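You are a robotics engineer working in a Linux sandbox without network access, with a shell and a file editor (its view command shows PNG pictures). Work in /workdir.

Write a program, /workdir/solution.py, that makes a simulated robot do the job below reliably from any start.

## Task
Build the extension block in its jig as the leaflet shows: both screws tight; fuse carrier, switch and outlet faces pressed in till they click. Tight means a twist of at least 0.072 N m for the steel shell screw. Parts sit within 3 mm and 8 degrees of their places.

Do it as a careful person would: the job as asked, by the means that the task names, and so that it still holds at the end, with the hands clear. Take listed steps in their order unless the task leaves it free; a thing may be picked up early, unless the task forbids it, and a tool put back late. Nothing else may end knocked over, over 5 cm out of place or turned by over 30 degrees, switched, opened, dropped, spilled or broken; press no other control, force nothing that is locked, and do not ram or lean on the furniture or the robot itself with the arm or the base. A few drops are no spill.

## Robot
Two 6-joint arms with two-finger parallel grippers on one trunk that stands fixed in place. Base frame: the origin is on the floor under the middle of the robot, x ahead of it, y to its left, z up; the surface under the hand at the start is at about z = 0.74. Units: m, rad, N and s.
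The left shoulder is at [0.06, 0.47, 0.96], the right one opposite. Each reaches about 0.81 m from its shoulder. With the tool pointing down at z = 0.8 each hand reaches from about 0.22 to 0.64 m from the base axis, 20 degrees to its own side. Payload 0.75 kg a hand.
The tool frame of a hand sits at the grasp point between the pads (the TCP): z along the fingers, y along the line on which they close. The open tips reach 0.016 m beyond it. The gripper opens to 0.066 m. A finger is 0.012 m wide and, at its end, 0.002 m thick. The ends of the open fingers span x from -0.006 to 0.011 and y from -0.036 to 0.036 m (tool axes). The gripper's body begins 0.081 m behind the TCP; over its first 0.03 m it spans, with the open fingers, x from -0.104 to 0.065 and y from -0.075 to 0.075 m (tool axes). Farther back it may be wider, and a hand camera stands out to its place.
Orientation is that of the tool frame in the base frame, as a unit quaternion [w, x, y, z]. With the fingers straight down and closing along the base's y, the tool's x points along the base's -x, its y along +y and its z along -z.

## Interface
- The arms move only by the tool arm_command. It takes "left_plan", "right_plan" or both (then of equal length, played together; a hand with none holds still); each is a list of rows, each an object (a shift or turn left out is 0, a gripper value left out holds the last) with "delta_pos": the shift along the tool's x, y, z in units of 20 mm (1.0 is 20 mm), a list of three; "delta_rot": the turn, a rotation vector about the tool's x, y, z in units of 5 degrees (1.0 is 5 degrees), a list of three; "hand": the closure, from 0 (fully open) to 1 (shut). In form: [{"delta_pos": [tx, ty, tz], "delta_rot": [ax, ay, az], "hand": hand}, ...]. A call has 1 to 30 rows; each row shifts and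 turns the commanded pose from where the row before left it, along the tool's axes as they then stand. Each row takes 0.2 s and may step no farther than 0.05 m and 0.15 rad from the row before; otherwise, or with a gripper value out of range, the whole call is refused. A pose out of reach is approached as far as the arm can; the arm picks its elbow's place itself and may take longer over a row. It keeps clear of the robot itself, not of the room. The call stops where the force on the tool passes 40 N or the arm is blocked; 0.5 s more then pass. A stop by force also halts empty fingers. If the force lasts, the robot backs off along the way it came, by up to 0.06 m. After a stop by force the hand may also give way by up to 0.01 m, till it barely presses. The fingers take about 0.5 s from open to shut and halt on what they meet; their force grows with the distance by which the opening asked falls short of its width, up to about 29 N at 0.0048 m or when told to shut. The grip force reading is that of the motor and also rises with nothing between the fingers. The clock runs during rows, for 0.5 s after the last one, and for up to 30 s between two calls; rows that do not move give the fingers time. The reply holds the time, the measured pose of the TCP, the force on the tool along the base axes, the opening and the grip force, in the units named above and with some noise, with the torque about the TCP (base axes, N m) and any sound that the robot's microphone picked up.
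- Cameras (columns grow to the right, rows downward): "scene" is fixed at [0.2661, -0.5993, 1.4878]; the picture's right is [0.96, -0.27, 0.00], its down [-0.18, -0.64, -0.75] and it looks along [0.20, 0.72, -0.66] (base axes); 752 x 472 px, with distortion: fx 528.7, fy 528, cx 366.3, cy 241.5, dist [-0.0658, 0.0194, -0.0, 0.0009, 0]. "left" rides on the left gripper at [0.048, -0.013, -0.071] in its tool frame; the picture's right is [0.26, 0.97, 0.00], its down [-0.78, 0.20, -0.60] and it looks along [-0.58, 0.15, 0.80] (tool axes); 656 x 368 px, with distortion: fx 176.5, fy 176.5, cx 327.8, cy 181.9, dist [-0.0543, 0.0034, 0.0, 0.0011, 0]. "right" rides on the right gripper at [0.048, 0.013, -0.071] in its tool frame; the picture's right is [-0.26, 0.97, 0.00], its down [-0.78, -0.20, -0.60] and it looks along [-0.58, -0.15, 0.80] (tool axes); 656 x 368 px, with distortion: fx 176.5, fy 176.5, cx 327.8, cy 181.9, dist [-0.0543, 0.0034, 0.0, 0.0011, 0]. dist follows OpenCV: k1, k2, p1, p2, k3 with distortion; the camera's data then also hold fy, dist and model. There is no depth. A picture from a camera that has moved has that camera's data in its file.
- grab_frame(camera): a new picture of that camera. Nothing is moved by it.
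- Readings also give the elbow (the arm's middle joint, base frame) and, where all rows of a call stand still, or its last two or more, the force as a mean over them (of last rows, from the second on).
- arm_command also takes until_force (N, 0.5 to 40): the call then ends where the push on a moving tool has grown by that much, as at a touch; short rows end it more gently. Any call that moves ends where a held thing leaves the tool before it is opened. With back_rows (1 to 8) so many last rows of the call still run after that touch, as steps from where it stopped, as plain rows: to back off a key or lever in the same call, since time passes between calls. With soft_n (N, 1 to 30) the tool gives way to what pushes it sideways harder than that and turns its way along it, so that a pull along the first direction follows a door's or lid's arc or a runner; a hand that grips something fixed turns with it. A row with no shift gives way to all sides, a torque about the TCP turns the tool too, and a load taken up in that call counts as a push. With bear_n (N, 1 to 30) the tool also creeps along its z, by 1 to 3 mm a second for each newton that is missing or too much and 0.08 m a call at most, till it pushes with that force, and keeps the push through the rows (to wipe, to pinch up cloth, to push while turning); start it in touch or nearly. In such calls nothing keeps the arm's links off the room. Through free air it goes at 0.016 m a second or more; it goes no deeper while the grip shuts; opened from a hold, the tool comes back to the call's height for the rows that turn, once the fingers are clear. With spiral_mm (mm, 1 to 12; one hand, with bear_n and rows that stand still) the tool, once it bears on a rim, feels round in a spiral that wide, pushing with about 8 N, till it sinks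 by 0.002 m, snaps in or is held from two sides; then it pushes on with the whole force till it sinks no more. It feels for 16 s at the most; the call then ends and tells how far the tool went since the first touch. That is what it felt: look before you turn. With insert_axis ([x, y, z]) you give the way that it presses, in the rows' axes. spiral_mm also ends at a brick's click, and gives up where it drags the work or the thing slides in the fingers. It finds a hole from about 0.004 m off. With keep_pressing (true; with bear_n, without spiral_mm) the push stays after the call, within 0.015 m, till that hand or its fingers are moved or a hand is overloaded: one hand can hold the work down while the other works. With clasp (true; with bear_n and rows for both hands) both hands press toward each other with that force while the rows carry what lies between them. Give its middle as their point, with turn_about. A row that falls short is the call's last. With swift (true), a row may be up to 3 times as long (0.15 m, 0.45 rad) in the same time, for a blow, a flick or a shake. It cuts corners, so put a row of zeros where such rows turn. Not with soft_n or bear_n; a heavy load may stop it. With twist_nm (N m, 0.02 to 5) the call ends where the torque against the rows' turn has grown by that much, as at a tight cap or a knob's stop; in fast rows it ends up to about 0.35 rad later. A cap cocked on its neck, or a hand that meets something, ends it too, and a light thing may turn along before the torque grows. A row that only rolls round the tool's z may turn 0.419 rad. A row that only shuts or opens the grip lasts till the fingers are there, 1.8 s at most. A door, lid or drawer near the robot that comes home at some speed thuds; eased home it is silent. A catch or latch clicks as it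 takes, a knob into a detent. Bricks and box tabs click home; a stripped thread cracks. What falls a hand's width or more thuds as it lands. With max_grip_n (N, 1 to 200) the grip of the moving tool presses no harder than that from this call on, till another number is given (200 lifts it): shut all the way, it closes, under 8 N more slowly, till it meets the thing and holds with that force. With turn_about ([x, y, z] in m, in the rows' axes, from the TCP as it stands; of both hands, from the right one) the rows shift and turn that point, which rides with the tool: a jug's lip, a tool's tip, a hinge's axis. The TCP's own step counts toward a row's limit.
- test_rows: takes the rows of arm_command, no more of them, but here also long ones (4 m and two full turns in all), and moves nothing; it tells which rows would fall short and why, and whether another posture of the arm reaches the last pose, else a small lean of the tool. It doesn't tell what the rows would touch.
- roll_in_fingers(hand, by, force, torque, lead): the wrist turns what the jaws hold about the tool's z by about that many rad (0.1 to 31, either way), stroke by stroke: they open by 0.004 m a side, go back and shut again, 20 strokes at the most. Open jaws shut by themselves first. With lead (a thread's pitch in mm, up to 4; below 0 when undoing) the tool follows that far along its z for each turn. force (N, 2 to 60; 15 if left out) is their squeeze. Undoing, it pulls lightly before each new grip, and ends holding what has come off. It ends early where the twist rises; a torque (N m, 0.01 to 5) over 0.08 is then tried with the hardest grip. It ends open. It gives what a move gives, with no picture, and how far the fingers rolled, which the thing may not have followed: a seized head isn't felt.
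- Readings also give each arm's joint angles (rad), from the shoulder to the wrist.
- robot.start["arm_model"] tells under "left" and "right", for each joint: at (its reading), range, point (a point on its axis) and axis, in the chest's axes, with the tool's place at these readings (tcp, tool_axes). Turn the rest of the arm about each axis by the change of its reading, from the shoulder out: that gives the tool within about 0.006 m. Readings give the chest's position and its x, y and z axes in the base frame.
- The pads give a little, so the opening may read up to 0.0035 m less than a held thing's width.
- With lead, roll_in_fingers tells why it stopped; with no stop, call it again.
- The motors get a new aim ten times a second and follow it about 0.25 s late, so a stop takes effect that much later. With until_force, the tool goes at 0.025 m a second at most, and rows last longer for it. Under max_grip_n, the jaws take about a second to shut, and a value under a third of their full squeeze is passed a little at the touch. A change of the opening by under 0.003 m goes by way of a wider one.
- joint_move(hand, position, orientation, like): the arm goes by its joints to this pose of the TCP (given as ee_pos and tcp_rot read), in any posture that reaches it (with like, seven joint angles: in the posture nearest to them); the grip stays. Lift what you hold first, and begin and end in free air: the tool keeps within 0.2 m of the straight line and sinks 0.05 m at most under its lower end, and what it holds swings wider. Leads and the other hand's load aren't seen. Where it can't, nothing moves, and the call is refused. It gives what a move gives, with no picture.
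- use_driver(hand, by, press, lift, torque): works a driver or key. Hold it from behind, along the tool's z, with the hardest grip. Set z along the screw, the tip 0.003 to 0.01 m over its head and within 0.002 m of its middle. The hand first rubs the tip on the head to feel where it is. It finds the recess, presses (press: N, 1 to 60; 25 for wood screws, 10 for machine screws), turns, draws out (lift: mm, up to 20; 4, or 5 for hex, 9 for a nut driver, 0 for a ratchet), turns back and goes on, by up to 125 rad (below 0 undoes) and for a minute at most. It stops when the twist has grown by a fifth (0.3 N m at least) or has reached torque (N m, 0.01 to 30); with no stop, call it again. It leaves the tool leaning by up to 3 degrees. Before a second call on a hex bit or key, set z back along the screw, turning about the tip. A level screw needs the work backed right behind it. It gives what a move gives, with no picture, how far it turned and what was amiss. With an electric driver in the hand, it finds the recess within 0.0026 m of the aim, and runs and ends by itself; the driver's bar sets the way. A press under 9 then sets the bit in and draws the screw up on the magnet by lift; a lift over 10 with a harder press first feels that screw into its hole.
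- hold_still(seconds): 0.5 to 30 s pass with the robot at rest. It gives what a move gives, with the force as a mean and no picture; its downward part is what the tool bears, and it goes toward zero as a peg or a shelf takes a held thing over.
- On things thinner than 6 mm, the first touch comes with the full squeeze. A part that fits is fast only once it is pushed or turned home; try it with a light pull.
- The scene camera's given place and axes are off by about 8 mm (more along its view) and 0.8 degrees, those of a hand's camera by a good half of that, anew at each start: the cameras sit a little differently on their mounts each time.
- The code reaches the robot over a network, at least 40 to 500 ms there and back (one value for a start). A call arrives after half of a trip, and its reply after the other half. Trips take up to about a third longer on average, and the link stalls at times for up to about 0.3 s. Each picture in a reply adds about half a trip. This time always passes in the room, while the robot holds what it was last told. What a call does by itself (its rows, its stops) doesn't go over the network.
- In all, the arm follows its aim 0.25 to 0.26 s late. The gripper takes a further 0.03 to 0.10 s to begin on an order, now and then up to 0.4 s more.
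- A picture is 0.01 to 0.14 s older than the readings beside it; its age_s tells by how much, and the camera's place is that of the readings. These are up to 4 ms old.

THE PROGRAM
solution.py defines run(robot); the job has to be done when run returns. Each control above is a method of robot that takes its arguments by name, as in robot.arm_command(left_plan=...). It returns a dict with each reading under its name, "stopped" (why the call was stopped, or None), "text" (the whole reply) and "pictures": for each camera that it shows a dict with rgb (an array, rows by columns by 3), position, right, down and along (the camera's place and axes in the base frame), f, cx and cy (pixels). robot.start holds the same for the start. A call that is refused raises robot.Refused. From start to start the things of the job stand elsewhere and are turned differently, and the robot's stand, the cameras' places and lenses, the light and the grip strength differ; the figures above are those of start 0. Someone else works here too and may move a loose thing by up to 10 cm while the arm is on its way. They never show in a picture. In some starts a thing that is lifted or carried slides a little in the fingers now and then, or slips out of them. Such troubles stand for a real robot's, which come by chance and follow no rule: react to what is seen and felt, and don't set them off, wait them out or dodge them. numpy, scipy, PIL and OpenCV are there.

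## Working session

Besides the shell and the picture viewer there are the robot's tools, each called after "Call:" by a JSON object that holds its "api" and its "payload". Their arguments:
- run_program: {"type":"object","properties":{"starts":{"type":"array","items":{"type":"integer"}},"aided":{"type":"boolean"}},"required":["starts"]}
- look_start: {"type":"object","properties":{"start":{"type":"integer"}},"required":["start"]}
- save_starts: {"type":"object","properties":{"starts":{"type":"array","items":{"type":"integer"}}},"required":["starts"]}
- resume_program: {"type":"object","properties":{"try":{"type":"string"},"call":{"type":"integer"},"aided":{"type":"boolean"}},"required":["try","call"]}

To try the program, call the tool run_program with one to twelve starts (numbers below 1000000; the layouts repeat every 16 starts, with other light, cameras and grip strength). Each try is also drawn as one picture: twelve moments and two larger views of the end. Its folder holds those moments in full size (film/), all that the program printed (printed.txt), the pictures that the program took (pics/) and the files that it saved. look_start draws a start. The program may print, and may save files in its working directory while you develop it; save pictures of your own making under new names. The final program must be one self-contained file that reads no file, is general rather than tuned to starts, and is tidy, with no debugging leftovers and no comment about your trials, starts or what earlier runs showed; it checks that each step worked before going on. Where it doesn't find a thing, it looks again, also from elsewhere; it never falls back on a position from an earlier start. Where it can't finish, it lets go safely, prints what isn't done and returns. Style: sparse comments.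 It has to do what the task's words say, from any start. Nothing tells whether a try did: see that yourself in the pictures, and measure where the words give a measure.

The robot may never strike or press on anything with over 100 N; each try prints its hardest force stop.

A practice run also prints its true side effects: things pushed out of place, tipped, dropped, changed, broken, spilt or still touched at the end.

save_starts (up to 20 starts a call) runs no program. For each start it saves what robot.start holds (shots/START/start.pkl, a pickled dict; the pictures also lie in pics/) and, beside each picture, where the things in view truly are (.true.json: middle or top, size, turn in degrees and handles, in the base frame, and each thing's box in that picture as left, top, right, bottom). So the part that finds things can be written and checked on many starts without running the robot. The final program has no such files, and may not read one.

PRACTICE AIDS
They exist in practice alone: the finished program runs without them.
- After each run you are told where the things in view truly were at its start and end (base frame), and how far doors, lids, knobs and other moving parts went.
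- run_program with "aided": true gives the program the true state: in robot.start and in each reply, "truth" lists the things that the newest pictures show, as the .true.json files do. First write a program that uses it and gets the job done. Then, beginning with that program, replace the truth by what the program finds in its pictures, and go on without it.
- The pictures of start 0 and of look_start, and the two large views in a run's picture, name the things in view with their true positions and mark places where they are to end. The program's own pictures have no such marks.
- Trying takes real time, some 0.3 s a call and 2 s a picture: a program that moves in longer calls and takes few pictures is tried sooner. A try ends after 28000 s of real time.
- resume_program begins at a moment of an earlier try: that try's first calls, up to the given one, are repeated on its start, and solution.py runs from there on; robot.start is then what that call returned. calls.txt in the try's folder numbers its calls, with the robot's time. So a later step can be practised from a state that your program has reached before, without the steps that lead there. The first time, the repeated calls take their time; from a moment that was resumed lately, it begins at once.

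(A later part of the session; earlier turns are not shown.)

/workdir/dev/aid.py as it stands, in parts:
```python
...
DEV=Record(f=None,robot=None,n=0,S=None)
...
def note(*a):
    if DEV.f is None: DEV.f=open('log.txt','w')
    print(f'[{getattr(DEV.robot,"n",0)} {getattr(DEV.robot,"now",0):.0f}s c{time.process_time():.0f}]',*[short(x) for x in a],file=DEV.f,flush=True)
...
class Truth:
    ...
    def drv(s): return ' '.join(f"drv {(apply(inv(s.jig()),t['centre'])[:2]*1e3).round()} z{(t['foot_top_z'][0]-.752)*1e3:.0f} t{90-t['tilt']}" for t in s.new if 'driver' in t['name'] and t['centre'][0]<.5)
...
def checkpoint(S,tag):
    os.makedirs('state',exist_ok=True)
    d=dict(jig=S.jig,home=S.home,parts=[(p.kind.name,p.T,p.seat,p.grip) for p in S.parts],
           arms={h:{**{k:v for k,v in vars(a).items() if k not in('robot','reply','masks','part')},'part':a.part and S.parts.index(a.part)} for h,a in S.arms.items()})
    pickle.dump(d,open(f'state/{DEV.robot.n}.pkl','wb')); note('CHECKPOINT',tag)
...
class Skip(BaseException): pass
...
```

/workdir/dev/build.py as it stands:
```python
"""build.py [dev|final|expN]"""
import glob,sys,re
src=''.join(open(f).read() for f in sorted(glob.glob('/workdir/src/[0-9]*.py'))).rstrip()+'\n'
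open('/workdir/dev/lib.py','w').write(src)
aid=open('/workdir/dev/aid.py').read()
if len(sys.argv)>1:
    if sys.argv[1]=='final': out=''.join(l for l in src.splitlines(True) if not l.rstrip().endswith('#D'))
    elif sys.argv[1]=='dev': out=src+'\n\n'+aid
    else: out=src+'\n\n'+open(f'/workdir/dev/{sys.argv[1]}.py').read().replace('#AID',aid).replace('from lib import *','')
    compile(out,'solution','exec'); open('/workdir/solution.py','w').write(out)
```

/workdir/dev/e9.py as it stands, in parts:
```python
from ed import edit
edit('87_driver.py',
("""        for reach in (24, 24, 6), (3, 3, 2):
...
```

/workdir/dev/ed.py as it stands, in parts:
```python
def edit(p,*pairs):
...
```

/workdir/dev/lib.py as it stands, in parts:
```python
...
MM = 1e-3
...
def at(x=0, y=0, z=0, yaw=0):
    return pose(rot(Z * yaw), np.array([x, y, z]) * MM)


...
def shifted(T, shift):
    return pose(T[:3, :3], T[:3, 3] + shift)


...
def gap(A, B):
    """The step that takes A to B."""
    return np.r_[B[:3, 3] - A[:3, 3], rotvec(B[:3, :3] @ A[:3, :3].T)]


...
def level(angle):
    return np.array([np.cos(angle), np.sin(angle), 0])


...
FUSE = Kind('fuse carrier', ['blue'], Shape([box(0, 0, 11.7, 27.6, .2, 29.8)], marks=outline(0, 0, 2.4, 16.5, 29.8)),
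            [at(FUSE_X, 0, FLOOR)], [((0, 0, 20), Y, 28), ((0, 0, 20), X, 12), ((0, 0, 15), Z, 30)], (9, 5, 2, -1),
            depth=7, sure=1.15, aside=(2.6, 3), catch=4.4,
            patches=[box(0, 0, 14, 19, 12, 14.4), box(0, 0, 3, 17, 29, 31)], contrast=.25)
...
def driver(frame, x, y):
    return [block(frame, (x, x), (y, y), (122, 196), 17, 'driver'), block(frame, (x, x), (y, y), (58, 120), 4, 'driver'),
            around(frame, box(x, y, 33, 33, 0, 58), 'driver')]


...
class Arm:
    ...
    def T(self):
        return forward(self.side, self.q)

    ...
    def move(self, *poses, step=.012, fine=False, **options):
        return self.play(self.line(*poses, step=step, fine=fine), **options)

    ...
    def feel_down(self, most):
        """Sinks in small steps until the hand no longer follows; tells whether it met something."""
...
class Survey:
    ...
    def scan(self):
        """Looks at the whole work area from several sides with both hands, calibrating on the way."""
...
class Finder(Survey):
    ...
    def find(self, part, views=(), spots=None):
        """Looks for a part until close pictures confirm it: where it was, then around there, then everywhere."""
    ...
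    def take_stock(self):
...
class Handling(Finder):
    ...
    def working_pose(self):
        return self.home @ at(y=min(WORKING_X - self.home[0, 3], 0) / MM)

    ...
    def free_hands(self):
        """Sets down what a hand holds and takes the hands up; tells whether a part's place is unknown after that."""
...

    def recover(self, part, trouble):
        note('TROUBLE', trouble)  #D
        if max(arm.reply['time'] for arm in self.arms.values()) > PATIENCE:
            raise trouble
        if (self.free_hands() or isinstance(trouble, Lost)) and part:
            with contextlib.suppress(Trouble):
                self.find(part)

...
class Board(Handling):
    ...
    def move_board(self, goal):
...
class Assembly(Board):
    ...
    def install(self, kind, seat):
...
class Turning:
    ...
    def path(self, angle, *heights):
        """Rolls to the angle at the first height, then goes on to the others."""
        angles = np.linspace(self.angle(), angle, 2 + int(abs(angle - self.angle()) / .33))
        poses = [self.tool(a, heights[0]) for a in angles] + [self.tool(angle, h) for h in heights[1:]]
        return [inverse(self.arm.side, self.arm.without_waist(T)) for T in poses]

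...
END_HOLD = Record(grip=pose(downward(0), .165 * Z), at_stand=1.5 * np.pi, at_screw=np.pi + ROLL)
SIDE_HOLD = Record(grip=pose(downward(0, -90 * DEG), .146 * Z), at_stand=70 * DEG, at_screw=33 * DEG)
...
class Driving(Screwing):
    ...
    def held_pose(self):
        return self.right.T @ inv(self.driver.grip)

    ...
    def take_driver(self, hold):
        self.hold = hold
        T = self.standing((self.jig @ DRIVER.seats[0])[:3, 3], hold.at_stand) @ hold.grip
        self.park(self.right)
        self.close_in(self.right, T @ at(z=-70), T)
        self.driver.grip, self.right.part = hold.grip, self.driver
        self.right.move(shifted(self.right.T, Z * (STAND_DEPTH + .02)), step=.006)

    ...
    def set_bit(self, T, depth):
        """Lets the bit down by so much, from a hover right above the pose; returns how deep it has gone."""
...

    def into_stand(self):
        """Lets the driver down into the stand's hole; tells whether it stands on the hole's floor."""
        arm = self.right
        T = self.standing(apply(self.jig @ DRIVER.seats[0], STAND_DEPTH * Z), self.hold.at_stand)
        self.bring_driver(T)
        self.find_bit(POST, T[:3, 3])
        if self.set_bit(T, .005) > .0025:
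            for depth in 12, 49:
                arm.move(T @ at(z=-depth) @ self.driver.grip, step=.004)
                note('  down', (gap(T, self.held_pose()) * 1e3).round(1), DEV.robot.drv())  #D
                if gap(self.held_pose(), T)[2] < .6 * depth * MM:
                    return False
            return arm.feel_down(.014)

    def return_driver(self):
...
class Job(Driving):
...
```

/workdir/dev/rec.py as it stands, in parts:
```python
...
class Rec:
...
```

```bash
cd /workdir; cat dev/aid.py; for f in $(ls -t dev/exp*.py | head -2); do echo "## $f"; cat $f; done; cat dev/dry.py
```

```text
import sys,time,pickle,traceback,os; sys.path.insert(0,'/workdir/dev')
from rec import Rec
np.set_printoptions(precision=3,suppress=True,linewidth=250)
NAMES={'grey cord sleeve':SLEEVE,'upper block shell':UPPER,'brass contact strip':STRIP,'blue fuse carrier':FUSE,'black mains switch':SWITCH,'steel shell screw':SCREW,'pink outlet face':FACE}
DEV=Record(f=None,robot=None,n=0,S=None)
def short(x):
    if isinstance(x,(float,np.floating)): return round(float(x),2)
    if isinstance(x,(tuple,list)): return type(x)(short(y) for y in x)
    return x
def note(*a):
    if DEV.f is None: DEV.f=open('log.txt','w')
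    print(f'[{getattr(DEV.robot,"n",0)} {getattr(DEV.robot,"now",0):.0f}s c{time.process_time():.0f}]',*[short(x) for x in a],file=DEV.f,flush=True)
def picture(v,items,tag):
    os.makedirs('dbg',exist_ok=True); w=copy.copy(v); w.cache={}; w.arm=None; w.rgb=None; w.range=None; w.mask=cv2.imencode('.png',(v.range==0).astype(np.uint8))[1]; w.side=v.arm.side; w.call=v.call=getattr(v,'call',DEV.robot.last)
    w.jig=DEV.S.jig; w.held=v.arm.part and (v.arm.part.kind.name,v.arm.part.grip); w.parts=[(p.kind.name,p.T,p.seat is not None) for p in DEV.S.parts]
    names={id(k.shape):n for n,k in NAMES.items()}; names.update({id(LOWER):'lower',id(CLOSED):'closed',id(MAT_SHAPE):'mat',id(HEAD):'head',id(POST):'post',id(BIT):'bit',id(SHAFT):'shaft'})
    pickle.dump((vars(w),[(names.get(id(s)),T) for s,T in items]),open(f'dbg/{w.call:04d}_{tag}.pkl','wb'))
def start_id(robot):
    return min(range(16),key=lambda s:norm(np.array(pickle.load(open(f'/workdir/shots/{s}/start.pkl','rb'))['left_ee_pos'])-robot.start['left_ee_pos']))
NOBODY=dict(centre=[0,0,0],tilt=-1,yaw=0,foot_top_z=[0,0],name='')
class Truth:
    def __init__(s,robot): s.r=robot; s.start=robot.start; s.Refused=robot.Refused; s.things=[]; s.n=0; s.now=0; s.last=0; s.limit=1e9; s.add(robot.start); DEV.robot=s
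    def __reduce__(s): return (str,('robot',))
    def add(s,r):
        new=r.get('truth') or []; s.now=r.get('time',s.now); s.new=new
        s.things=[t for t in s.things if not any(n['name']==t['name'] and (norm(np.subtract(n['centre'],t['centre']))<.02 or not any(w in t['name'] for w in('face','screw','strip','eye'))) for n in new)]+list(new)
    def __getattr__(s,name):
        if name.startswith('__'): raise AttributeError(name)
        def call(**kw):
            if s.n>s.limit and name=='grab_frame': raise Skip()
            r=getattr(s.r,name)(**kw); s.n+=1; s.add(r)
            if name=='grab_frame': s.last=s.n
            tail=r['text'].split('chest axes')[-1].split('\n')[1:] if name!='grab_frame' else []
            tail+=[l[:130] for l in r['text'].split('\n') if 'out of reach' in l]
            if r.get('stopped') or tail: note('   >>',name,r.get('stopped') or '',' '.join(tail)[:400])
            return r
        return call
    def get(s,name): return [t for t in s.things if name in t['name']]
    def jig(s):
        t=s.get('lower block shell')
        return at(t[0]['centre'][0]*1e3,t[0]['centre'][1]*1e3,752,t[0]['yaw']*DEG) if t else DEV.S.jig
    def true(s,kind,T):
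        c=apply(s.jig()@inv(DEV.S.jig)@T,kind.middle)
        return min([t for t in s.new if NAMES.get(t['name']) is kind] or [t for t in s.things if NAMES.get(t['name']) is kind] or [NOBODY],key=lambda t:norm(t['centre']-c))
    def err(s,kind,T):
        t=s.true(kind,T); U=s.jig()@inv(DEV.S.jig)@T
        if t is NOBODY: return ''
        return f"err {((apply(U,kind.middle)-t['centre'])*1e3).round(0)} tilt {np.arccos(np.clip(T[2,2],-1,1))/DEG:.0f}/{t['tilt']} yaw {yaw_of(U)/DEG:.0f}/{t['yaw']}"
    def drv(s): return ' '.join(f"drv {(apply(inv(s.jig()),t['centre'])[:2]*1e3).round()} z{(t['foot_top_z'][0]-.752)*1e3:.0f} t{90-t['tilt']}" for t in s.new if 'driver' in t['name'] and t['centre'][0]<.5)
    def rel(s,part):
        "true place of a part relative to the lower shell"
        t=s.true(part.kind,part.T); J=s.jig()
        return f"true {(apply(inv(J),t['centre'])*1e3).round(0)} yaw {t['yaw']-yaw_of(J)/DEG:.0f} tilt {t['tilt']} z {[round((z-.752)*1e3) for z in t['foot_top_z']]}"
def checkpoint(S,tag):
    os.makedirs('state',exist_ok=True)
    d=dict(jig=S.jig,home=S.home,parts=[(p.kind.name,p.T,p.seat,p.grip) for p in S.parts],
           arms={h:{**{k:v for k,v in vars(a).items() if k not in('robot','reply','masks','part')},'part':a.part and S.parts.index(a.part)} for h,a in S.arms.items()})
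    pickle.dump(d,open(f'state/{DEV.robot.n}.pkl','wb')); note('CHECKPOINT',tag)
def restore(S,path):
    d=pickle.load(open(path,'rb')); S.jig,S.home=d['jig'],d['home']; S.parts=[]
    for n,T,seat,grip in d['parts']:
        k=[k for k in KINDS if k.name==n][0]; p=Part(k,T); p.T=T; p.grip=grip; p.seat=None if seat is None else min(k.seats,key=lambda s:norm((s-seat)[:3,3])); S.parts.append(p)
    for h,v in d['arms'].items():
        a=S.arms[h]; vars(a).update(v); a.part=None if v['part'] is None else S.parts[v['part']]; a.masks={}; a.view()
def resumed(robot,cls,first,state):
    from rec import Rec
    robot=Truth(Rec(robot)); robot.start=pickle.load(open(f'/workdir/shots/{first}/start.pkl','rb')); S=DEV.S=cls(robot); restore(S,state)
    r=robot.hold_still(seconds=.5)
    for a in S.arms.values(): a.read(r)
    return S
def f4(w): return (w*[1e3,1e3,1e3,1/DEG]).round(1).tolist()
def tz(F):
    "true foot height over the rim, centre height error, tilt, true xy from seat"
    if F.kind is DRIVER: return DEV.robot.drv()
    k=F.kind; T=F.arm.T@inv(F.part.grip); t=DEV.robot.true(k,T); rim=inv(DEV.S.jig)@F.rim
    c=apply(inv(DEV.robot.jig()@rim),t['centre'])-k.middle
    return f"true z {(t['foot_top_z'][0]-.752-rim[2,3])*1e3:.0f} c {(c*1e3).round(0).astype(int).tolist()} t {t['tilt']}"
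class Skip(BaseException): pass
_work=Job.work
def dev_work(self,steps):
    for step in list(steps):
        DEV.robot.limit=DEV.robot.n+(520 if step.action=='tighten' else 300)
        try:
            _work(self,[step]); steps[:]=[s for s in steps if s is not step]
        except (Skip,Exception) as e:
            DEV.robot.limit=1e9
            note('SKIPPED',step.action,step.kind.name,repr(e),'' if isinstance(e,(Skip,Trouble)) else traceback.format_exc())
            self.free_hands()
            if step.kind is UPPER: break
    DEV.robot.limit=1e9
Job.work=dev_work
## dev/exp36.py
from lib import *
#AID
def run(robot):
    S=resumed(robot,Job,7,'/workdir/runs/021_start23/state/610.pkl'); robot=DEV.robot
    for hold in END_HOLD,SIDE_HOLD:
        S.take_driver(hold)
        S.tip_is_at(S.held_pose()[:3,3]+.01*unit(np.cross(S.right.T[:3,1],Z)))
        S.return_driver()
## dev/exp35.py
from lib import *
#AID
def run(robot):
    S=resumed(robot,Job,7,'/workdir/runs/021_start23/state/610.pkl'); robot=DEV.robot
    S.left.clicks=2
    steps=leaflet_steps()[-4:]
    S.work(steps[:1])
    note('LEFT', S.tighten(SCREW.seats[0]))
    S.work(steps[1:])
    S.leave()
import time
import os; os.environ['OMP_NUM_THREADS']='1'
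import sys; sys.path.insert(0,'/workdir'); sys.path.insert(0,'/workdir/dev')
import traceback, solution, pickle, json, numpy as np
from solution import *
from scipy.spatial.transform import Rotation as Ro
NM={'grey cord sleeve':SLEEVE,'upper block shell':UPPER,'brass contact strip':STRIP,'blue fuse carrier':FUSE,'black mains switch':SWITCH,'steel shell screw':SCREW,'pink outlet face':FACE}
def truth(n):
    import glob
    from rec import calls
    T=[t for c in('scene','left','right') for t in json.load(open(f'/workdir/shots/{n}/pics/000_{c}.true.json'))['things']]
    f=f'/workdir/dev/data/truth{n}.json'
    if os.path.exists(f): T=json.load(open(f))
    return list({(t['name'],tuple(t['centre'])):t for t in T}.values())
def frame_local(name):
    f=sys._getframe(1)
    while f and name not in f.f_locals: f=f.f_back
    return f and f.f_locals[name]
class Fake:
    Refused=KeyError
    def __init__(s,n):
        s.start=pickle.load(open(f'/workdir/shots/{n}/start.pkl','rb')); s.t=0; s.n=0; s.p=0; s.start['truth']=truth(n)
        s.T={h:quaternion_pose(s.start[h+'_ee_pos'],s.start[h+'_tcp_rot']) for h in SHOULDER}; s.w={h:.066 for h in SHOULDER}
        s.M={h:inv(s.T[h])@camera_pose(s.start['pictures'][h]) for h in SHOULDER}; s.S=None
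    def reply(s,text='',raw=None):
        r=dict(s.start,pictures={},stopped=None,time=s.t,text='chest axes'+text); s.n+=1
        for h,T in s.T.items():
            if s.S and h!=raw: a=s.S.arms[h]; T=forward(h,inverse(h,T)-a.friction(a.goal)-a.lag)
            r[h+'_ee_pos']=T[:3,3].tolist(); r[h+'_tcp_rot']=np.roll(Ro.from_matrix(T[:3,:3]).as_quat(),1).tolist(); r[h+'_gripper_width']=s.w[h]
        return r
    def arm_command(s,**k):
        for h in SHOULDER:
            for r in k.get(h+'_plan',[]):
                assert norm(r['delta_pos'])*.02<=.05 and norm(r['delta_rot'])*5*DEG<=(.45 if k.get('swift') else .15)
                s.T[h]=s.T[h]@pose(rot(np.array(r['delta_rot'])*5*DEG),np.array(r['delta_pos'])*.02); s.t+=.2
                if 'hand' in r: s.w[h]=.066*(1-r['hand'])
                if r.get('hand')==1 and sys._getframe(1).f_code.co_name: s.w[h]=(frame_local('least') or 0)-.001
        s.t+=.5; r=s.reply('\nheard: snap' if frame_local('force') is not None and any(f.name=='press' for f in traceback.extract_stack()) else '')
        if len(frame_local('twists') or [])>32: r['left_torque']=r['right_torque']=[0,0,.5]
        return r
    def grab_frame(s,camera):
        r=s.reply(); s.p+=1; p=dict(s.start['pictures'][camera])
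        if camera!='scene': C=quaternion_pose(r[camera+'_ee_pos'],r[camera+'_tcp_rot'])@s.M[camera]; p.update(position=C[:3,3].tolist(),right=C[:3,0].tolist(),down=C[:3,1].tolist(),along=C[:3,2].tolist())
        r['pictures']={camera:p}; return r
    def joint_move(s,hand,position,orientation,like=None): s.T[hand]=quaternion_pose(position,orientation); return s.reply(raw=hand)
    def hold_still(s,seconds): return s.reply()
    def roll_in_fingers(s,**k): return s.reply('\nthe twist at the wrist rose')
def fake_scan(S):
    f.S=S; T=f.start['truth']; t=([t for t in T if t['name']=='extension block work board']+[dict(centre=[.505,.045],yaw=-90)])[0]
    S.jig=S.home=at(t['centre'][0]*1e3,t['centre'][1]*1e3,752,t['yaw']*DEG)@at(0,45)
    l=[t for t in T if t['name']=='extension block leaflet'][0]; S.leaflet=inv(S.jig)@at(l['centre'][0]*1e3,l['centre'][1]*1e3,746,l['yaw']*DEG)@at(0,-96.5); S.leaflet_doubt=0
    for a in S.arms.values():
        a.view(); S.go(a,inverse(a.side,PARKED[a.side]))
        for _ in S.tour_half(a): S.views.append(a.look())
POSES=pickle.load(open('/workdir/dev/data/poses.pkl','rb'))
def fake_detect(S,kind,views,others,count,*a):
    return [Record(T=S.jig@T,worth=1.3,flat=True,score=.7,colour=.5) for n,T in POSES[int(sys.argv[1])] if n==kind.name]
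def fake_identify(S,kind,views,spot,loose=False,misses=()):
    p=min([p for p in S.parts if p.kind is kind],key=lambda p:norm(p.centre-spot)); return Record(T=p.T,worth=1.3,flat=True,score=.7,colour=.5)
real_fit=solution.fit
def fake_fit(shapes,T,*a,**k): r=real_fit(shapes,T,*a,**k); r.T=T; r.score=.75; return r
def fake_feel(s,most):
    if sys._getframe(1).f_code.co_name=='straddle': s.move(shifted(s.T,-.004*Z))
    if sys._getframe(1).f_code.co_name=='land': s.move(shifted(s.T,-(.006 if s.part.kind is STRIP else .002)*Z))
    return True
if __name__=='__main__':
    Survey.scan=fake_scan; Finder.detect=fake_detect; Finder.identify=fake_identify; solution.fit=fake_fit; solution.find_mat=lambda v:Record(T=f.S.jig,score=.7); solution.agreement=lambda *a:(.7,.5); Arm.holds=lambda *a:True; Arm.feel_down=fake_feel; Turning.head_is_down=lambda s:True
    solution.edge_match=lambda shape,T,views,shifts,*a:-norm(shifts)
    if hasattr(solution,'Lab') and hasattr(solution.Lab,'tz'): solution.Lab.tz=lambda s,arm:(0,0)
    if hasattr(solution,'dry_patch'): solution.dry_patch()
    os.makedirs(f"/tmp/dry{sys.argv[1]}",exist_ok=True); os.chdir(f"/tmp/dry{sys.argv[1]}"); solution.Rec=lambda r:r; solution.picture=lambda *a:0; solution.checkpoint=lambda S,t:note("CHECKPOINT",t); f=Fake(int(sys.argv[1]))
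    if hasattr(solution,"resumed"):
        real=solution.resumed
        def resumed(robot,cls,first,state):
            d=pickle.load(open(state,"rb")); f.T={h:v["read_pose"] for h,v in d["arms"].items()}; f.S=real(robot,cls,first,state); return f.S
        solution.resumed=resumed
    solution.run(f); print(sys.argv[1],'cpu',round(time.process_time()),'time',round(f.t),'calls',f.n,'pics',f.p)
```

```bash
cd /workdir/runs; ls -ld --time-style=full-iso 02[5-9]* 03* | awk '{print $7,$9}' | cut -c1-8,19-; for d in 032*; do echo $d $(wc -l < $d/calls.txt) $(ls $d/pics/*.png | wc -l) $(tail -1 $d/calls.txt | cut -c1-60); done; ls 032_start112; ls -l --time-style=full-iso 032_start103/pics | sed -n '2p;$p'
```

```text
15:00:38 025_start23
15:08:08 026_start23
15:21:06 027_start23
16:03:14 028_start23
16:10:18 029_start23
17:57:51 030_start16
17:14:38 030_start18
17:15:01 030_start19
17:19:55 030_start21
17:25:49 030_start25
17:26:02 030_start26
17:27:29 030_start27
17:18:53 030_start30
17:17:32 030_start33
16:40:45 030_start38
16:38:37 030_start45
19:06:35 031_start32
19:02:38 031_start35
19:07:23 031_start36
19:16:09 031_start39
19:00:30 031_start40
19:04:11 031_start41
19:19:28 031_start43
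19:11:57 031_start44
19:03:06 031_start47
19:06:25 031_start54
19:12:16 031_start61
20:21:29 032_start103
20:31:14 032_start105
20:24:57 032_start107
20:19:01 032_start109
20:30:04 032_start112
20:23:58 032_start117
20:25:47 032_start118
20:34:41 032_start122
20:20:32 032_start126
20:20:39 032_start99
032_start103 1028 107 1028 1850.5 s arm_command
032_start105 1485 454 1485 3212.0 s arm_command
032_start107 1197 132 1197 2392.7 s arm_command
032_start109 1038 121 1038 1872.1 s arm_command
032_start112 1345 185 1345 2531.5 s arm_command
032_start117 1206 155 1206 2229.1 s arm_command
032_start118 1208 139 1208 2357.1 s arm_command
032_start122 1403 236 1403 2823.6 s arm_command
032_start126 1053 124 1053 1962.1 s arm_command
032_start99 1019 128 1019 2068.1 s arm_command
calls.txt
film
film.png
pics
printed.txt
solution.py
-rw-r--r-- 1 agent agent    272 1970-01-01 00:00:00.000000000 +0000 000_left.json
-rw-r--r-- 1 agent agent 282581 1970-01-01 00:00:00.000000000 +0000 991_left.png
```

```bash
cd /workdir/runs; grep -h -E "\] set |  down |returned" 031*/log.txt | grep -v "set down" | cut -c1-150 | head -120
```

```text
[719 1275s c63] set [1.2, -0.7, -0.1, 0.4] drv [-102.    1.] z32 t3
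[759 1352s c65] set [0.3, 1.4, -4.6, 1.0] drv [243. -96.] z53 t3
[760 1353s c65]   down [-1.3  1.6 -6.1  8.   6.4  3.6] drv [243. -95.] z51 t3
[776 1392s c66] set [0.2, -1.3, -6.3, 0.0] drv [242. -95.] z52 t2
[777 1393s c66]   down [  0.7   0.8 -12.8   4.8  -0.6  -0.8] drv [242. -94.] z45 t2
[778 1396s c66]   down [  0.7   0.4 -50.1   3.    1.4  -2.2] drv [242. -94.] z8 t2
[782 1399s c66] returned drv [243. -94.] z4 t2
[785 1404s c66] returned drv [243. -94.] z4 t1
[913 1675s c69] set [1.0, 0.5, 2.1, 0.1] drv [75.  3.] z31 t3
[940 1726s c70] set [0.8, -0.5, -5.6, -0.2] drv [242. -93.] z51 t2
[941 1728s c70]   down [ 2.1 -1.2 -5.8 -0.1 -7.8 -2.6] drv [242. -92.] z51 t1
[959 1764s c71] set [0.0, -0.8, -5.4, -0.4] drv [243. -93.] z52 t2
[960 1765s c71]   down [ 1.5  0.8 -5.8  1.8 -4.4 -6.6] drv [242. -93.] z52 t1
[979 1810s c73] set [0.6, 0.1, -5.5, -0.3] drv [243. -94.] z51 t2
[980 1811s c73]   down [  1.2  -1.7 -12.6  -2.4  -5.3  -5.1] drv [244. -93.] z44 t2
[981 1813s c73]   down [  0.3  -0.7 -48.8  -2.2  -0.7  -6.8] drv [243. -94.] z8 t2
[985 1817s c73] returned drv [243. -94.] z3 t2
[988 1821s c73] returned drv [242. -94.] z4 t1
[764 1368s c50] set [0.6, -0.4, 0.1, 0.2] drv [-104.   -2.] z32 t3
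[803 1448s c52] set [-0.1, -0.2, -5.7, -0.7] drv [ 238. -101.] z52 t3
[804 1449s c52]   down [-0.1  2.  -6.3 14.3  5.9  1.9] drv [ 239. -101.] z51 t3
[823 1492s c53] set [-0.1, 0.0, -4.9, -0.0] drv [ 239. -101.] z52 t3
[824 1494s c53]   down [ 0.2  2.6 -5.6 13.4  4.7 -1.1] drv [ 239. -100.] z51 t3
[840 1531s c55] set [0.6, 0.4, -5.1, -0.0] drv [ 239. -103.] z52 t3
[841 1533s c55]   down [  0.9  -0.3 -12.8  -3.6   0.4  -1.3] drv [ 239. -101.] z44 t3
[842 1535s c55]   down [  0.8  -0.8 -50.4  -5.1   2.2  -1.8] drv [ 240. -101.] z6 t3
[845 1538s c55] returned drv [ 240. -101.] z3 t3
[848 1543s c55] returned drv [ 238. -104.] z3 t4
[610 1137s c50] set [0.6, -0.5, -1.7, -0.1] drv [-105.   -3.] z31 t4
[657 1232s c52] set [1.6, -0.5, -0.9, -1.0] drv [ 239. -101.] z56 t8
[675 1275s c54] set [0.5, -1.7, -4.0, -1.2] drv [ 239. -101.] z51 t5
[676 1276s c54]   down [  1.5   0.5 -11.6   4.   -5.4  -6.8] drv [ 239. -101.] z43 t5
[677 1279s c54]   down [  3.4   0.4 -43.6  13.8  -5.5  -4.2] drv [240. -99.] z11 t5
[684 1285s c54] returned drv [241. -99.] z3 t5
[687 1290s c54] returned drv [241. -99.] z3 t4
[818 1571s c56] set [1.5, 0.8, -1.3, 0.2] drv [73.  4.] z35 t3
[857 1642s c58] set [-0.3, 0.1, -4.2, -0.2] drv [242. -99.] z53 t4
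[858 1642s c58]   down [ -0.3   0.2 -11.8  -1.    2.4  -3. ] drv [242. -99.] z45 t4
[859 1645s c58]   down [  0.3  -0.6 -48.6  -4.5  -1.5   2.1] drv [242. -99.] z8 t4
[864 1650s c58] returned drv [242. -99.] z3 t4
[867 1655s c58] returned drv [242. -99.] z3 t4
[646 1171s c52] set [2.0, -0.0, -1.2, -0.3] drv [-105.    1.] z31 t3
[685 1251s c54] set [-0.1, 0.5, -6.0, -0.6] drv [239. -98.] z51 t2
[686 1252s c54]   down [-0.8  1.9 -6.5 11.7  3.9 -3.9] drv [239. -98.] z51 t3
[704 1297s c56] set [-1.0, -1.3, -4.7, 0.1] drv [238. -99.] z54 t2
[705 1298s c56]   down [ 1.6  1.5 -7.   9.7 -3.2 -0.1] drv [238. -98.] z52 t2
[721 1334s c57] set [0.3, 0.1, -4.4, -0.3] drv [239. -98.] z53 t2
[722 1336s c57]   down [ 0.   2.2 -5.8 11.9  2.7 -2.2] drv [239. -98.] z51 t2
[740 1378s c58] set [0.1, 0.8, -5.3, -0.9] drv [239. -99.] z52 t3
[741 1379s c58]   down [-0.6  1.4 -6.5 15.4  4.8  3.2] drv [240. -99.] z51 t3
[758 1422s c60] set [0.2, 1.2, -6.4, -0.8] drv [239. -99.] z51 t3
[759 1422s c60]   down [ -0.7  -0.5 -12.3   0.7   1.6  -1. ] drv [240. -99.] z46 t3
[760 1425s c60]   down [ -0.7  -0.6 -48.9  -1.4   2.9  -3.3] drv [239. -99.] z9 t3
[764 1428s c60] returned drv [239. -99.] z3 t3
[767 1433s c60] returned drv [239. -99.] z3 t3
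[925 1717s c63] set [4.0, 2.8, 16.9, -0.2] drv [78.  2.] z29 t5
[987 1818s c65] set [-1.5, -0.3, -3.7, -0.4] drv [ 83. -14.] z12 t-2
[1012 1877s c67] set [-0.5, -0.2, -2.7, 0.1] drv [ 74. -13.] z18 t4
[1035 1930s c69] set [-1.0, -1.0, -5.6, -0.1] drv [ 74. -13.] z13 t6
[1056 1981s c72] set [0.3, -0.2, -3.4, -0.2] drv [ 66. -13.] z13 t10
[1077 2030s c73] set [-0.1, 0.6, -5.5, -0.1] drv [219. -93.] z32 t11
[1078 2031s c73]   down [  3.1   0.6 -12.9  -0.8  -4.1  -2.4] drv [218. -90.] z25 t11
[1079 2033s c73]   down [ 10.9  -0.9 -42.4   0.1 -23.6  -5.4] drv [220. -86.] z-4 t11
[1082 2036s c73] returned drv [219. -84.] z-4 t10
[1085 2041s c73] returned drv [272. -77.] z-16 t-11
[658 1215s c50] set [0.6, -0.1, -2.3, -0.7] drv [-104.    1.] z31 t3
[695 1299s c52] set [0.9, 0.8, -4.8, 0.4] drv [ 236. -103.] z52 t2
[696 1300s c52]   down [ -0.8  -0.  -11.9  -2.   -0.6   4.3] drv [ 236. -103.] z45 t2
[697 1302s c52]   down [ -1.2   0.5 -50.4  -0.   -1.1   0. ] drv [ 236. -103.] z7 t2
[701 1306s c52] returned drv [ 236. -103.] z3 t2
[704 1310s c52] returned drv [ 236. -104.] z3 t2
[816 1550s c54] set [1.2, -0.2, 1.6, 0.3] drv [75.  2.] z32 t3
[845 1605s c55] set [-0.7, 0.3, -4.8, 0.0] drv [239. -97.] z54 t2
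[846 1606s c55]   down [ 0.4  0.2 -7.5  1.8 -2.6  3.1] drv [239. -97.] z52 t2
[847 1609s c55]   down [  3.5   3.3 -47.1   7.7  -9.    4.3] drv [238. -96.] z15 t0
[855 1615s c55] returned drv [239. -96.] z4 t1
[858 1620s c55] returned drv [239. -95.] z4 t1
[727 1476s c77] set [0.1, -1.0, -0.7, 0.7] drv [-101.   -0.] z32 t5
[762 1555s c79] set [0.1, 1.4, -6.9, -0.8] drv [ 239. -104.] z51 t4
[763 1556s c79]   down [ -0.6  -0.7 -11.6  -3.6  -2.1  -4.3] drv [ 239. -102.] z46 t3
[764 1559s c79]   down [ -0.2   0.1 -49.1  -0.1  -0.4  -3. ] drv [ 239. -102.] z9 t3
[768 1562s c79] returned drv [ 239. -102.] z4 t3
[771 1568s c79] returned drv [ 239. -101.] z4 t3
[880 1816s c81] set [0.4, -0.7, -1.2, 0.2] drv [77. -0.] z31 t5
[911 1885s c83] set [-0.2, 0.2, -5.5, 0.0] drv [ 239. -100.] z51 t3
[912 1886s c83]   down [  0.1   0.6 -12.8  -0.1   0.5   1.1] drv [ 239. -100.] z43 t3
[913 1889s c83]   down [  2.4   3.  -47.6   5.9  -4.   -1.7] drv [238. -99.] z9 t1
[919 1894s c83] returned drv [238. -99.] z3 t1
[922 1900s c83] returned drv [ 237. -103.] z4 t1
[801 1502s c52] set [2.2, -0.0, 1.7, -0.4] drv [-105.   -1.] z33 t4
[834 1574s c54] set [1.7, -0.6, 0.9, -0.4] drv [-103.    1.] z33 t4
[876 1662s c55] set [-0.4, 0.8, -4.9, 0.1] drv [ 239. -100.] z54 t3
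[877 1663s c55]   down [-0.7  1.5 -7.1  8.1  4.3  0.9] drv [ 239. -100.] z51 t3
[895 1711s c56] set [-0.1, -0.1, -5.7, -1.3] drv [ 240. -100.] z51 t3
[896 1712s c56]   down [ -2.3   1.7 -12.5   7.9   3.2   4.7] drv [ 239. -102.] z45 t3
[897 1715s c57]   down [ -1.1   1.5 -49.4   1.6  -4.3   2.7] drv [ 239. -101.] z7 t3
[901 1718s c57] returned drv [ 238. -100.] z3 t3
[904 1724s c57] returned drv [ 238. -100.] z3 t3
[1029 1993s c59] set [1.3, 0.1, 2.4, -0.3] drv [76. -0.] z32 t4
[1055 2053s c61] set [-0.5, 1.1, -4.0, 0.3] drv [240. -98.] z52 t3
[1056 2054s c61]   down [ 1.1  1.6 -5.3  8.  -8.9  6.2] drv [240. -98.] z51 t3
[1075 2101s c62] set [-0.9, -0.1, -5.6, -0.2] drv [240. -97.] z52 t3
[1076 2102s c62]   down [-0.2  0.6 -6.7  4.5 -4.9  0.5] drv [240. -98.] z51 t4
[1093 2147s c63] set [-0.6, 0.1, -5.4, 0.0] drv [240. -98.] z52 t3
[1094 2148s c63]   down [ 0.   0.8 -6.7  2.8 -1.4  0.4] drv [240. -98.] z51 t3
[1114 2199s c65] set [-0.2, -0.0, -1.6, 0.0] drv [240. -97.] z57 t4
[1132 2242s c67] set [-0.8, -0.6, -4.7, 0.1] drv [240. -99.] z53 t3
[1133 2243s c67]   down [ -1.   -0.4 -12.2  -0.3   1.1   1.7] drv [240. -99.] z46 t3
[1134 2246s c67]   down [ -0.9  -1.  -50.   -4.3   3.2   3.9] drv [240. -98.] z8 t3
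[1138 2250s c67] returned drv [240. -98.] z3 t3
[1141 2255s c67] returned drv [240. -98.] z3 t3
[846 1584s c95] set [0.1, -0.6, -1.1, -0.5] drv [-103.    1.] z35 t4
[882 1655s c96] set [1.1, -1.6, -1.2, 0.0] drv [-103.    3.] z32 t3
[920 1738s c98] set [0.6, -0.3, -5.4, -1.6] drv [ 239. -100.] z52 t3
[921 1739s c98]   down [-0.7  1.6 -5.9 12.4  9.   2.3] drv [ 239. -100.] z51 t3
[941 1794s c99] set [0.2, -0.6, -4.7, -2.0] drv [ 239. -102.] z54 t3
[942 1795s c99]   down [  0.8  -0.2 -12.    0.6  -3.7  -3.2] drv [ 240. -101.] z47 t3
[943 1798s c99]   down [  1.   -0.7 -49.3  -4.7  -3.8  -2.7] drv [ 239. -100.] z9 t3
[948 1802s c99] returned drv [ 240. -100.] z3 t3
[951 1808s c99] returned drv [240. -99.] z4 t2
```

```bash
cd /workdir/runs/032_start112; ls pics/*.png | sed 's/pics\///; s/.png//' | sort -n | tr '\n' ' '; echo; cat printed.txt; cat ../../dev/mm.py; awk '{printf "%s:%s%s ", $1, int($2), substr($4,1,1)} END{print ""}' calls.txt | cut -d' ' -f680-900
```

```text
000_left 000_right 000_scene 004_left 006_left 009_left 011_left 014_left 016_left 019_left 021_left 026_right 029_right 031_right 034_right 036_right 039_right 041_right 044_right 048_left 051_left 055_left 057_left 061_left 064_left 066_left 069_left 071_left 075_right 077_right 081_right 085_left 087_left 089_left 093_right 095_right 098_right 100_right 102_right 105_right 107_right 109_right 112_right 119_left 131_left 149_left 160_left 175_left 187_left 205_right 218_right 233_left 235_left 237_left 241_right 243_right 248_left 259_right 313_left 316_right 318_right 324_left 335_left 360_left 366_left 377_left 406_left 413_right 424_right 437_right 439_right 443_right 445_right 447_right 450_right 455_right 468_right 484_right 496_right 504_right 513_left 517_left 530_left 539_left 553_left 557_left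 567_left 583_right 594_right 603_right 612_right 617_left 629_left 637_left 644_left 648_left 660_left 668_left 677_left 679_left 681_left 684_left 686_left 688_left 690_left 696_right 707_right 714_right 723_right 728_left 814_right 823_right 826_left 829_left 832_left 843_left 864_right 867_left 869_left 873_left 883_right 886_left 888_left 892_left 903_right 907_left 909_left 912_left 924_right 927_left 929_left 932_left 941_right 945_left 947_left 950_left 959_right 962_left 964_left 967_left 977_right 981_left 983_left 986_left 994_right 997_left 999_left 1003_left 1013_right 1016_left 1018_left 1022_left 1031_right 1034_left 1036_left 1039_left 1053_right 1062_right 1065_right 1067_right 1070_right 1073_right 1075_right 1077_right 1081_right 1163_right 1173_right 1184_right 1194_right 1204_right 1215_left 1227_left 1234_left 1244_left 1256_left 1264_left 1278_left 1289_left 1304_left 1314_left 1322_left 1331_left 1340_right 1404_left 1408_right 
The screwdriver is not back in its stand.
Not done: tighten screw
import sys,glob,cv2,numpy as np
run,lo,hi,n,out=sys.argv[1],*map(int,sys.argv[2:5]),sys.argv[5]; side=sys.argv[6] if len(sys.argv)>6 else ''; crop=len(sys.argv)>7
fs=sorted((int(f.split('/')[-1].split('_')[0]),f) for f in glob.glob(f'/workdir/runs/{run}/pics/*{side}.png')); fs=[f for f in fs if lo<=f[0]<=hi]
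fs=[fs[int(k)] for k in np.linspace(0,len(fs)-1,min(n,len(fs)))]; ims=[]
for c,f in fs:
    im=cv2.imread(f)
    if crop: im=cv2.resize(im[40:220,238:418],(400,400),interpolation=cv2.INTER_CUBIC)
    cv2.putText(im,str(c),(4,18),0,.6,(0,255,255),2); ims.append(im)
w=4 if crop else 3; ims+=[ims[0]*0]*(-len(ims)%w)
cv2.imwrite(f'/workdir/v/{out}.png',np.vstack([np.hstack(ims[k:k+w]) for k in range(0,len(ims),w)]))
680:1208a 681:1209a 682:1209a 683:1210a 684:1211a 685:1212a 686:1213a 687:1215a 688:1217a 689:1220a 690:1222a 691:1225a 692:1227a 693:1230a 694:1232a 695:1235a 696:1237a 697:1240a 698:1242a 699:1245a 700:1247a 701:1249a 702:1252a 703:1253a 704:1257a 705:1259a 706:1262a 707:1264a 708:1267a 709:1269a 710:1272a 711:1274a 712:1277a 713:1279a 714:1281a 715:1284a 716:1285a 717:1289a 718:1291a 719:1293a 720:1296a 721:1297a 722:1301a 723:1303a 724:1306a 725:1307a 726:1311a 727:1313a 728:1315a 729:1316a 730:1319a 731:1321a 732:1325a 733:1326a 734:1329a 735:1331a 736:1336a 737:1337a 738:1339a 739:1339a 740:1340a 741:1341a 742:1342a 743:1344a 744:1347a 745:1349a 746:1351a 747:1352a 748:1355a 749:1357a 750:1361a 751:1362a 752:1364a 753:1367a 754:1369a 755:1370a 756:1375a 757:1380a 758:1380j 759:1381a 760:1381g 761:1383a 762:1385a 763:1386a 764:1388a 765:1391a 766:1397a 767:1397j 768:1398a 769:1399g 770:1400a 771:1404a 772:1404g 773:1411a 774:1416a 775:1416g 776:1420a 777:1420g 778:1423a 779:1426a 780:1428a 781:1429a 782:1430a 783:1437a 784:1444a 785:1448a 786:1448j 787:1449a 788:1449g 789:1451a 790:1452a 791:1454a 792:1455a 793:1457a 794:1458a 795:1459a 796:1460a 797:1461a 798:1462a 799:1463a 800:1464a 801:1465a 802:1467a 803:1468a 804:1472a 805:1479a 806:1479a 807:1480j 808:1481a 809:1481g 810:1482a 811:1488a 812:1488g 813:1490a 814:1490g 815:1497a 816:1502a 817:1503g 818:1505a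 819:1508a 820:1510a 821:1513a 822:1514a 823:1520a 824:1523a 825:1523j 826:1524a 827:1524g 828:1525a 829:1531a 830:1531g 831:1535a 832:1535g 833:1542a 834:1548a 835:1550a 836:1550g 837:1553a 838:1555a 839:1558a 840:1560a 841:1562a 842:1564a 843:1571a 844:1573a 845:1574j 846:1575a 847:1575g 848:1576a 849:1581a 850:1581g 851:1584a 852:1584g 853:1591a 854:1596a 855:1596g 856:1599a 857:1602a 858:1604a 859:1607a 860:1609a 861:1611a 862:1612a 863:1618a 864:1620a 865:1621j 866:1622a 867:1622g 868:1623a 869:1629a 870:1629g 871:1632a 872:1632g 873:1639a 874:1643a 875:1643g 876:1647a 877:1649a 878:1651a 879:1653a 880:1660a 881:1662a 882:1663j 883:1664a 884:1664g 885:1665a 886:1670a 887:1670g 888:1673a 889:1673g 890:1680a 891:1685a 892:1685g 893:1688a 894:1690a 895:1692a 896:1693a 897:1699a 898:1702a 899:1702j 900:1703a
```

```bash
cd /workdir/dev; python3 mm.py 032_start112 867 1039 9 m112 left
```

```text
(no output)
```

View /workdir/v/m112.png

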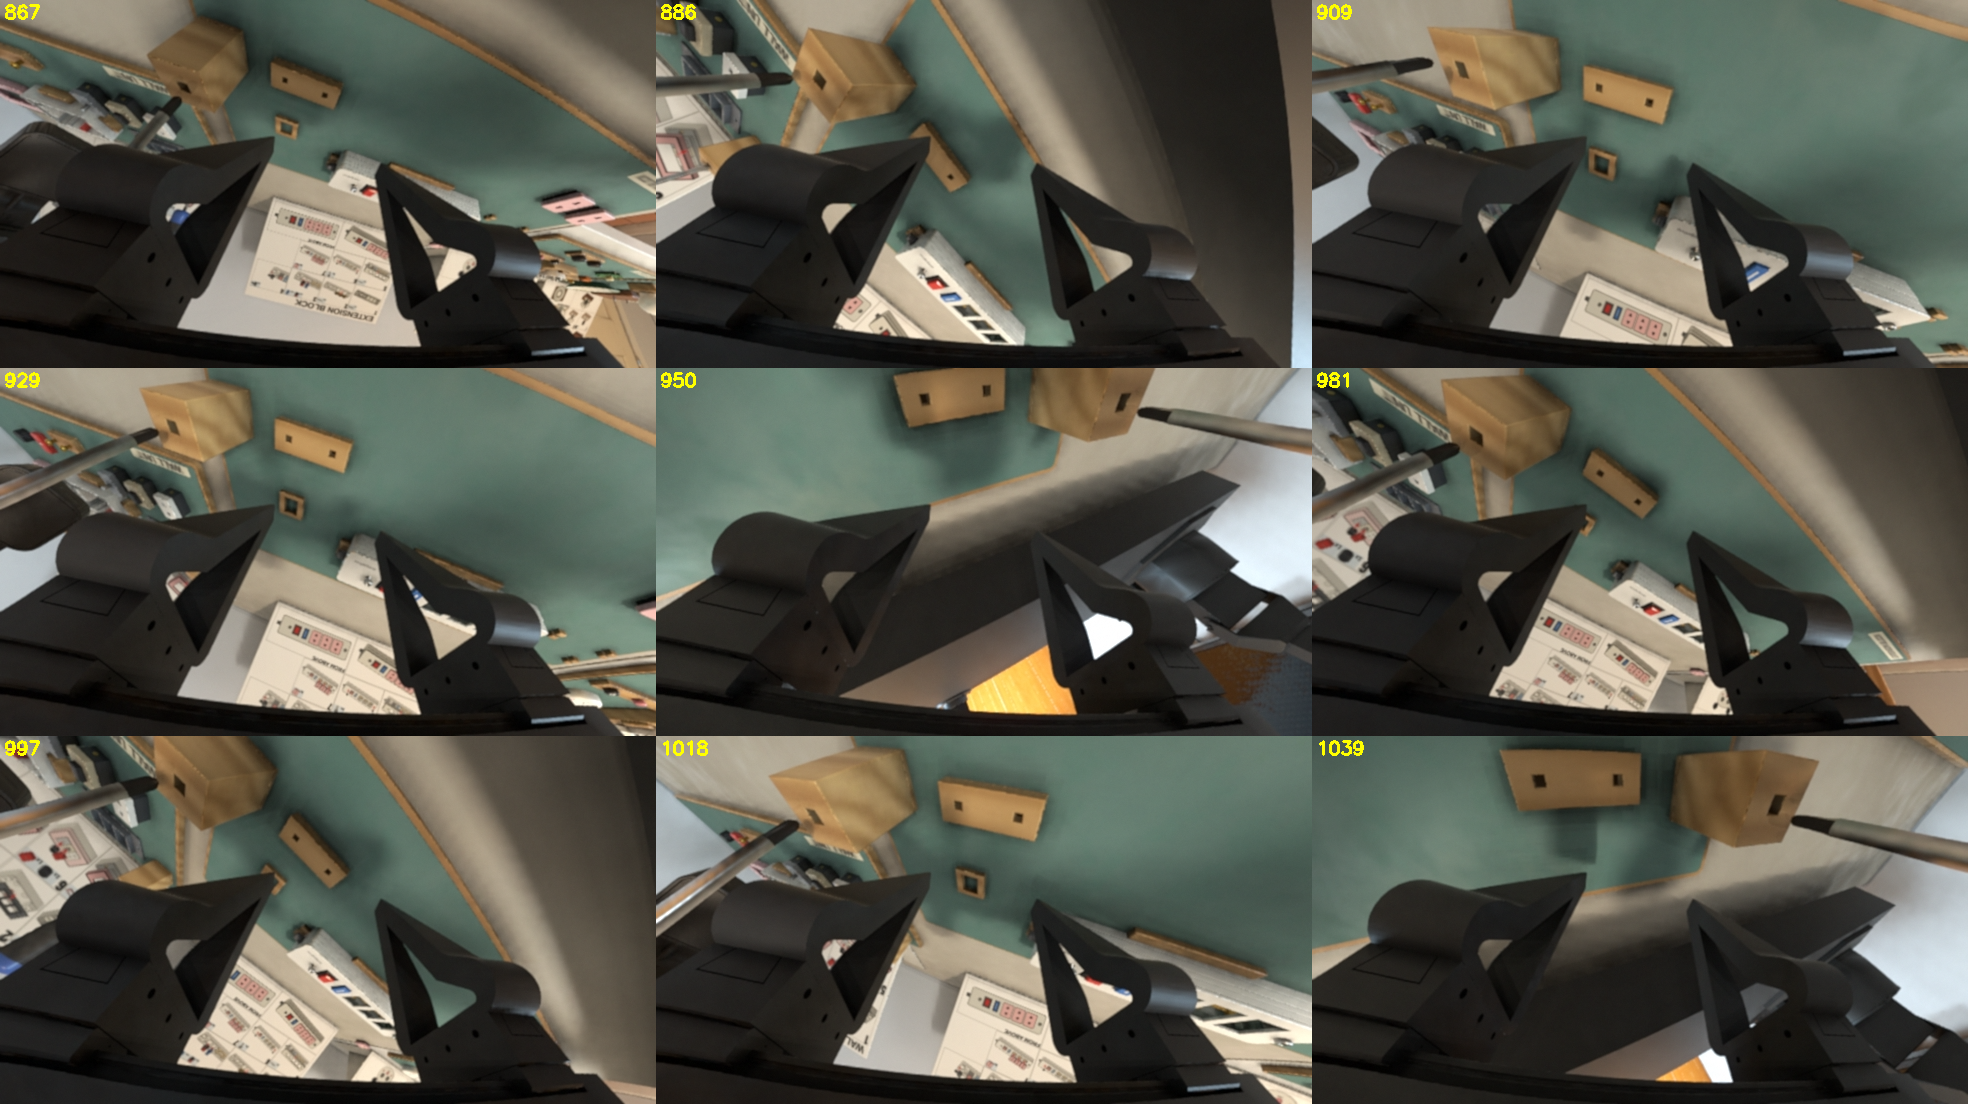

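```bash
cd /workdir/dev; cp -r ../src ../src_C; PYTHONPATH=. python3 - <<'E'
from ed import edit
edit('87_driver.py',
('''    def into_stand(self):
''','''    def ease_in(self, T):
        """The shaft can catch on the hole's rim with the bit inside; it is then eased up and tried a little aside."""
        arm, grip = self.right, self.driver.grip
        for k in range(9):
            aside = shifted(T, level(2.4 * (k - 1) - np.pi / 2) * .0018 * (k > 0))
            if k:
                arm.move(aside @ at(z=-3.5) @ grip, step=.003)
            arm.move(aside @ at(z=-12) @ grip, step=.004)
            depth = gap(self.held_pose(), T)[2]
            note('  ease', k, (gap(T, self.held_pose()) * 1e3).round(1), DEV.robot.drv())  #D
            if not .0025 < depth < .0088:
                break
        return depth > .0072

    def into_stand(self):
'''),
('''        if self.set_bit(T, .005) > .0025:
            for depth in 12, 49:
                arm.move(T @ at(z=-depth) @ self.driver.grip, step=.004)
                note('  down', (gap(T, self.held_pose()) * 1e3).round(1), DEV.robot.drv())  #D
                if gap(self.held_pose(), T)[2] < .6 * depth * MM:
                    return False
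            return arm.feel_down(.014)
''','''        if self.set_bit(T, .005) > .0025 and self.ease_in(T):
            arm.move(T @ at(z=-49) @ self.driver.grip, step=.004)
            note('  down', (gap(T, self.held_pose()) * 1e3).round(1), DEV.robot.drv())  #D
            return gap(self.held_pose(), T)[2] > .029 and arm.feel_down(.014)
'''))
edit('60_handling.py',
('''    def recover(self, part, trouble):
''','''    def recover(self, part, trouble):
        """Frees the hands and looks at the part again if it is lost or could be standing on its head."""
'''),
('''        if (self.free_hands() or isinstance(trouble, Lost)) and part:
''','''        lost = self.free_hands() or isinstance(trouble, Lost)
        if part and (lost or part.kind.patches):
'''))
E
END=$(date -d '20:57:00' +%s)
cat > exp40.py <<E
from lib import *
#AID
_get=Truth.__getattr__
def capped(s,name):
    if DEV.f is not None and max(time.time(),os.path.getmtime('log.txt'))>$END: raise Skip()
    return _get(s,name)
Truth.__getattr__=capped
def run(robot):
    robot=Truth(Rec(robot)); S=DEV.S=Job(robot); note('clock',time.time()-$END)
    try:
        S.scan(); S.take_stock(); checkpoint(S,'stock'); note('clock',time.time()-$END)
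        fuse=[p for p in S.parts if p.kind is FUSE][0]; lying=fuse.T[2,2]<.9
        for p in S.parts:
            if p.missing:
                with contextlib.suppress(Trouble): S.find(p)
        S.move_board(S.working_pose()); checkpoint(S,'near'); note('clock',time.time()-$END)
        if lying: S.install(FUSE,FUSE.seats[0])
        for hold in [SIDE_HOLD,END_HOLD]*6:
            S.take_driver(hold); S.return_driver(); note('clock',time.time()-$END)
    except Skip: note('CAP')
    except Exception: note(traceback.format_exc())
E
python3 build.py exp40; cat rec.py | head -30
```

```text
"""dev: records every call of a run; replays it offline"""
import pickle,os,time,copy,glob,cv2
class Rec:
    def __init__(s,robot):
        s.r=robot; s.start=robot.start; s.Refused=robot.Refused; s.n=0; s.f=open('calls.pkl','wb'); s.put('start',{},robot.start); s.t=time.process_time()
    def put(s,name,kw,r):
        r=dict(r)
        if r.get('pictures'): r['pictures']={k:dict(p,rgb=cv2.imencode('.png',p['rgb'])[1]) for k,p in r['pictures'].items()}
        pickle.dump((name,kw,r),s.f); s.f.flush()
    def __getattr__(s,name):
        def call(**kw):
            r=getattr(s.r,name)(**kw); s.n+=1; s.put(name,kw,r); return r
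        return call
    def __reduce__(s): return (str,('robot',))
def calls(run):
    f=open(f'/workdir/runs/{run}/calls.pkl','rb'); out=[]
    while True:
        try: out.append(pickle.load(f))
        except (EOFError,pickle.UnpicklingError): return out
def unpack(r):
    if r.get('pictures'): r=dict(r,pictures={k:dict(p,rgb=cv2.imdecode(p['rgb'],1)) for k,p in r['pictures'].items()})
    return r
class End(BaseException): pass
class Replay:
    Refused=KeyError
    def __init__(s,run,stop=10**9): s.L=calls(run); s.start=unpack(s.L[0][2]); s.n=0; s.stop=stop
    def __getattr__(s,name):
        if name.startswith('__'): raise AttributeError(name)
        def call(**kw):
            s.n+=1
```

```bash
cd /workdir/dev; timeout 25 python3 dry.py 0; grep -E "ease|Trace|Error|clock" /tmp/dry0/log.txt | head -8
```

```text
[0 0s c1] clock -1115.14
[58 125s c4] clock -1111.95
[233 406s c15] clock -1101.43
[260 463s c15]   ease 0 [ -0.  -0. -12.   0.   0.   0.] drv [ 237. -106.] z4 t2
[264 469s c15] clock -1100.69
[291 522s c16]   ease 0 [  0.  -0. -12.   0.   0.   0.] drv [ 237. -106.] z4 t2
[295 528s c16] clock -1099.67
[322 586s c17]   ease 0 [ -0.  -0. -12.   0.   0.   0.] drv [ 237. -106.] z4 t2
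```

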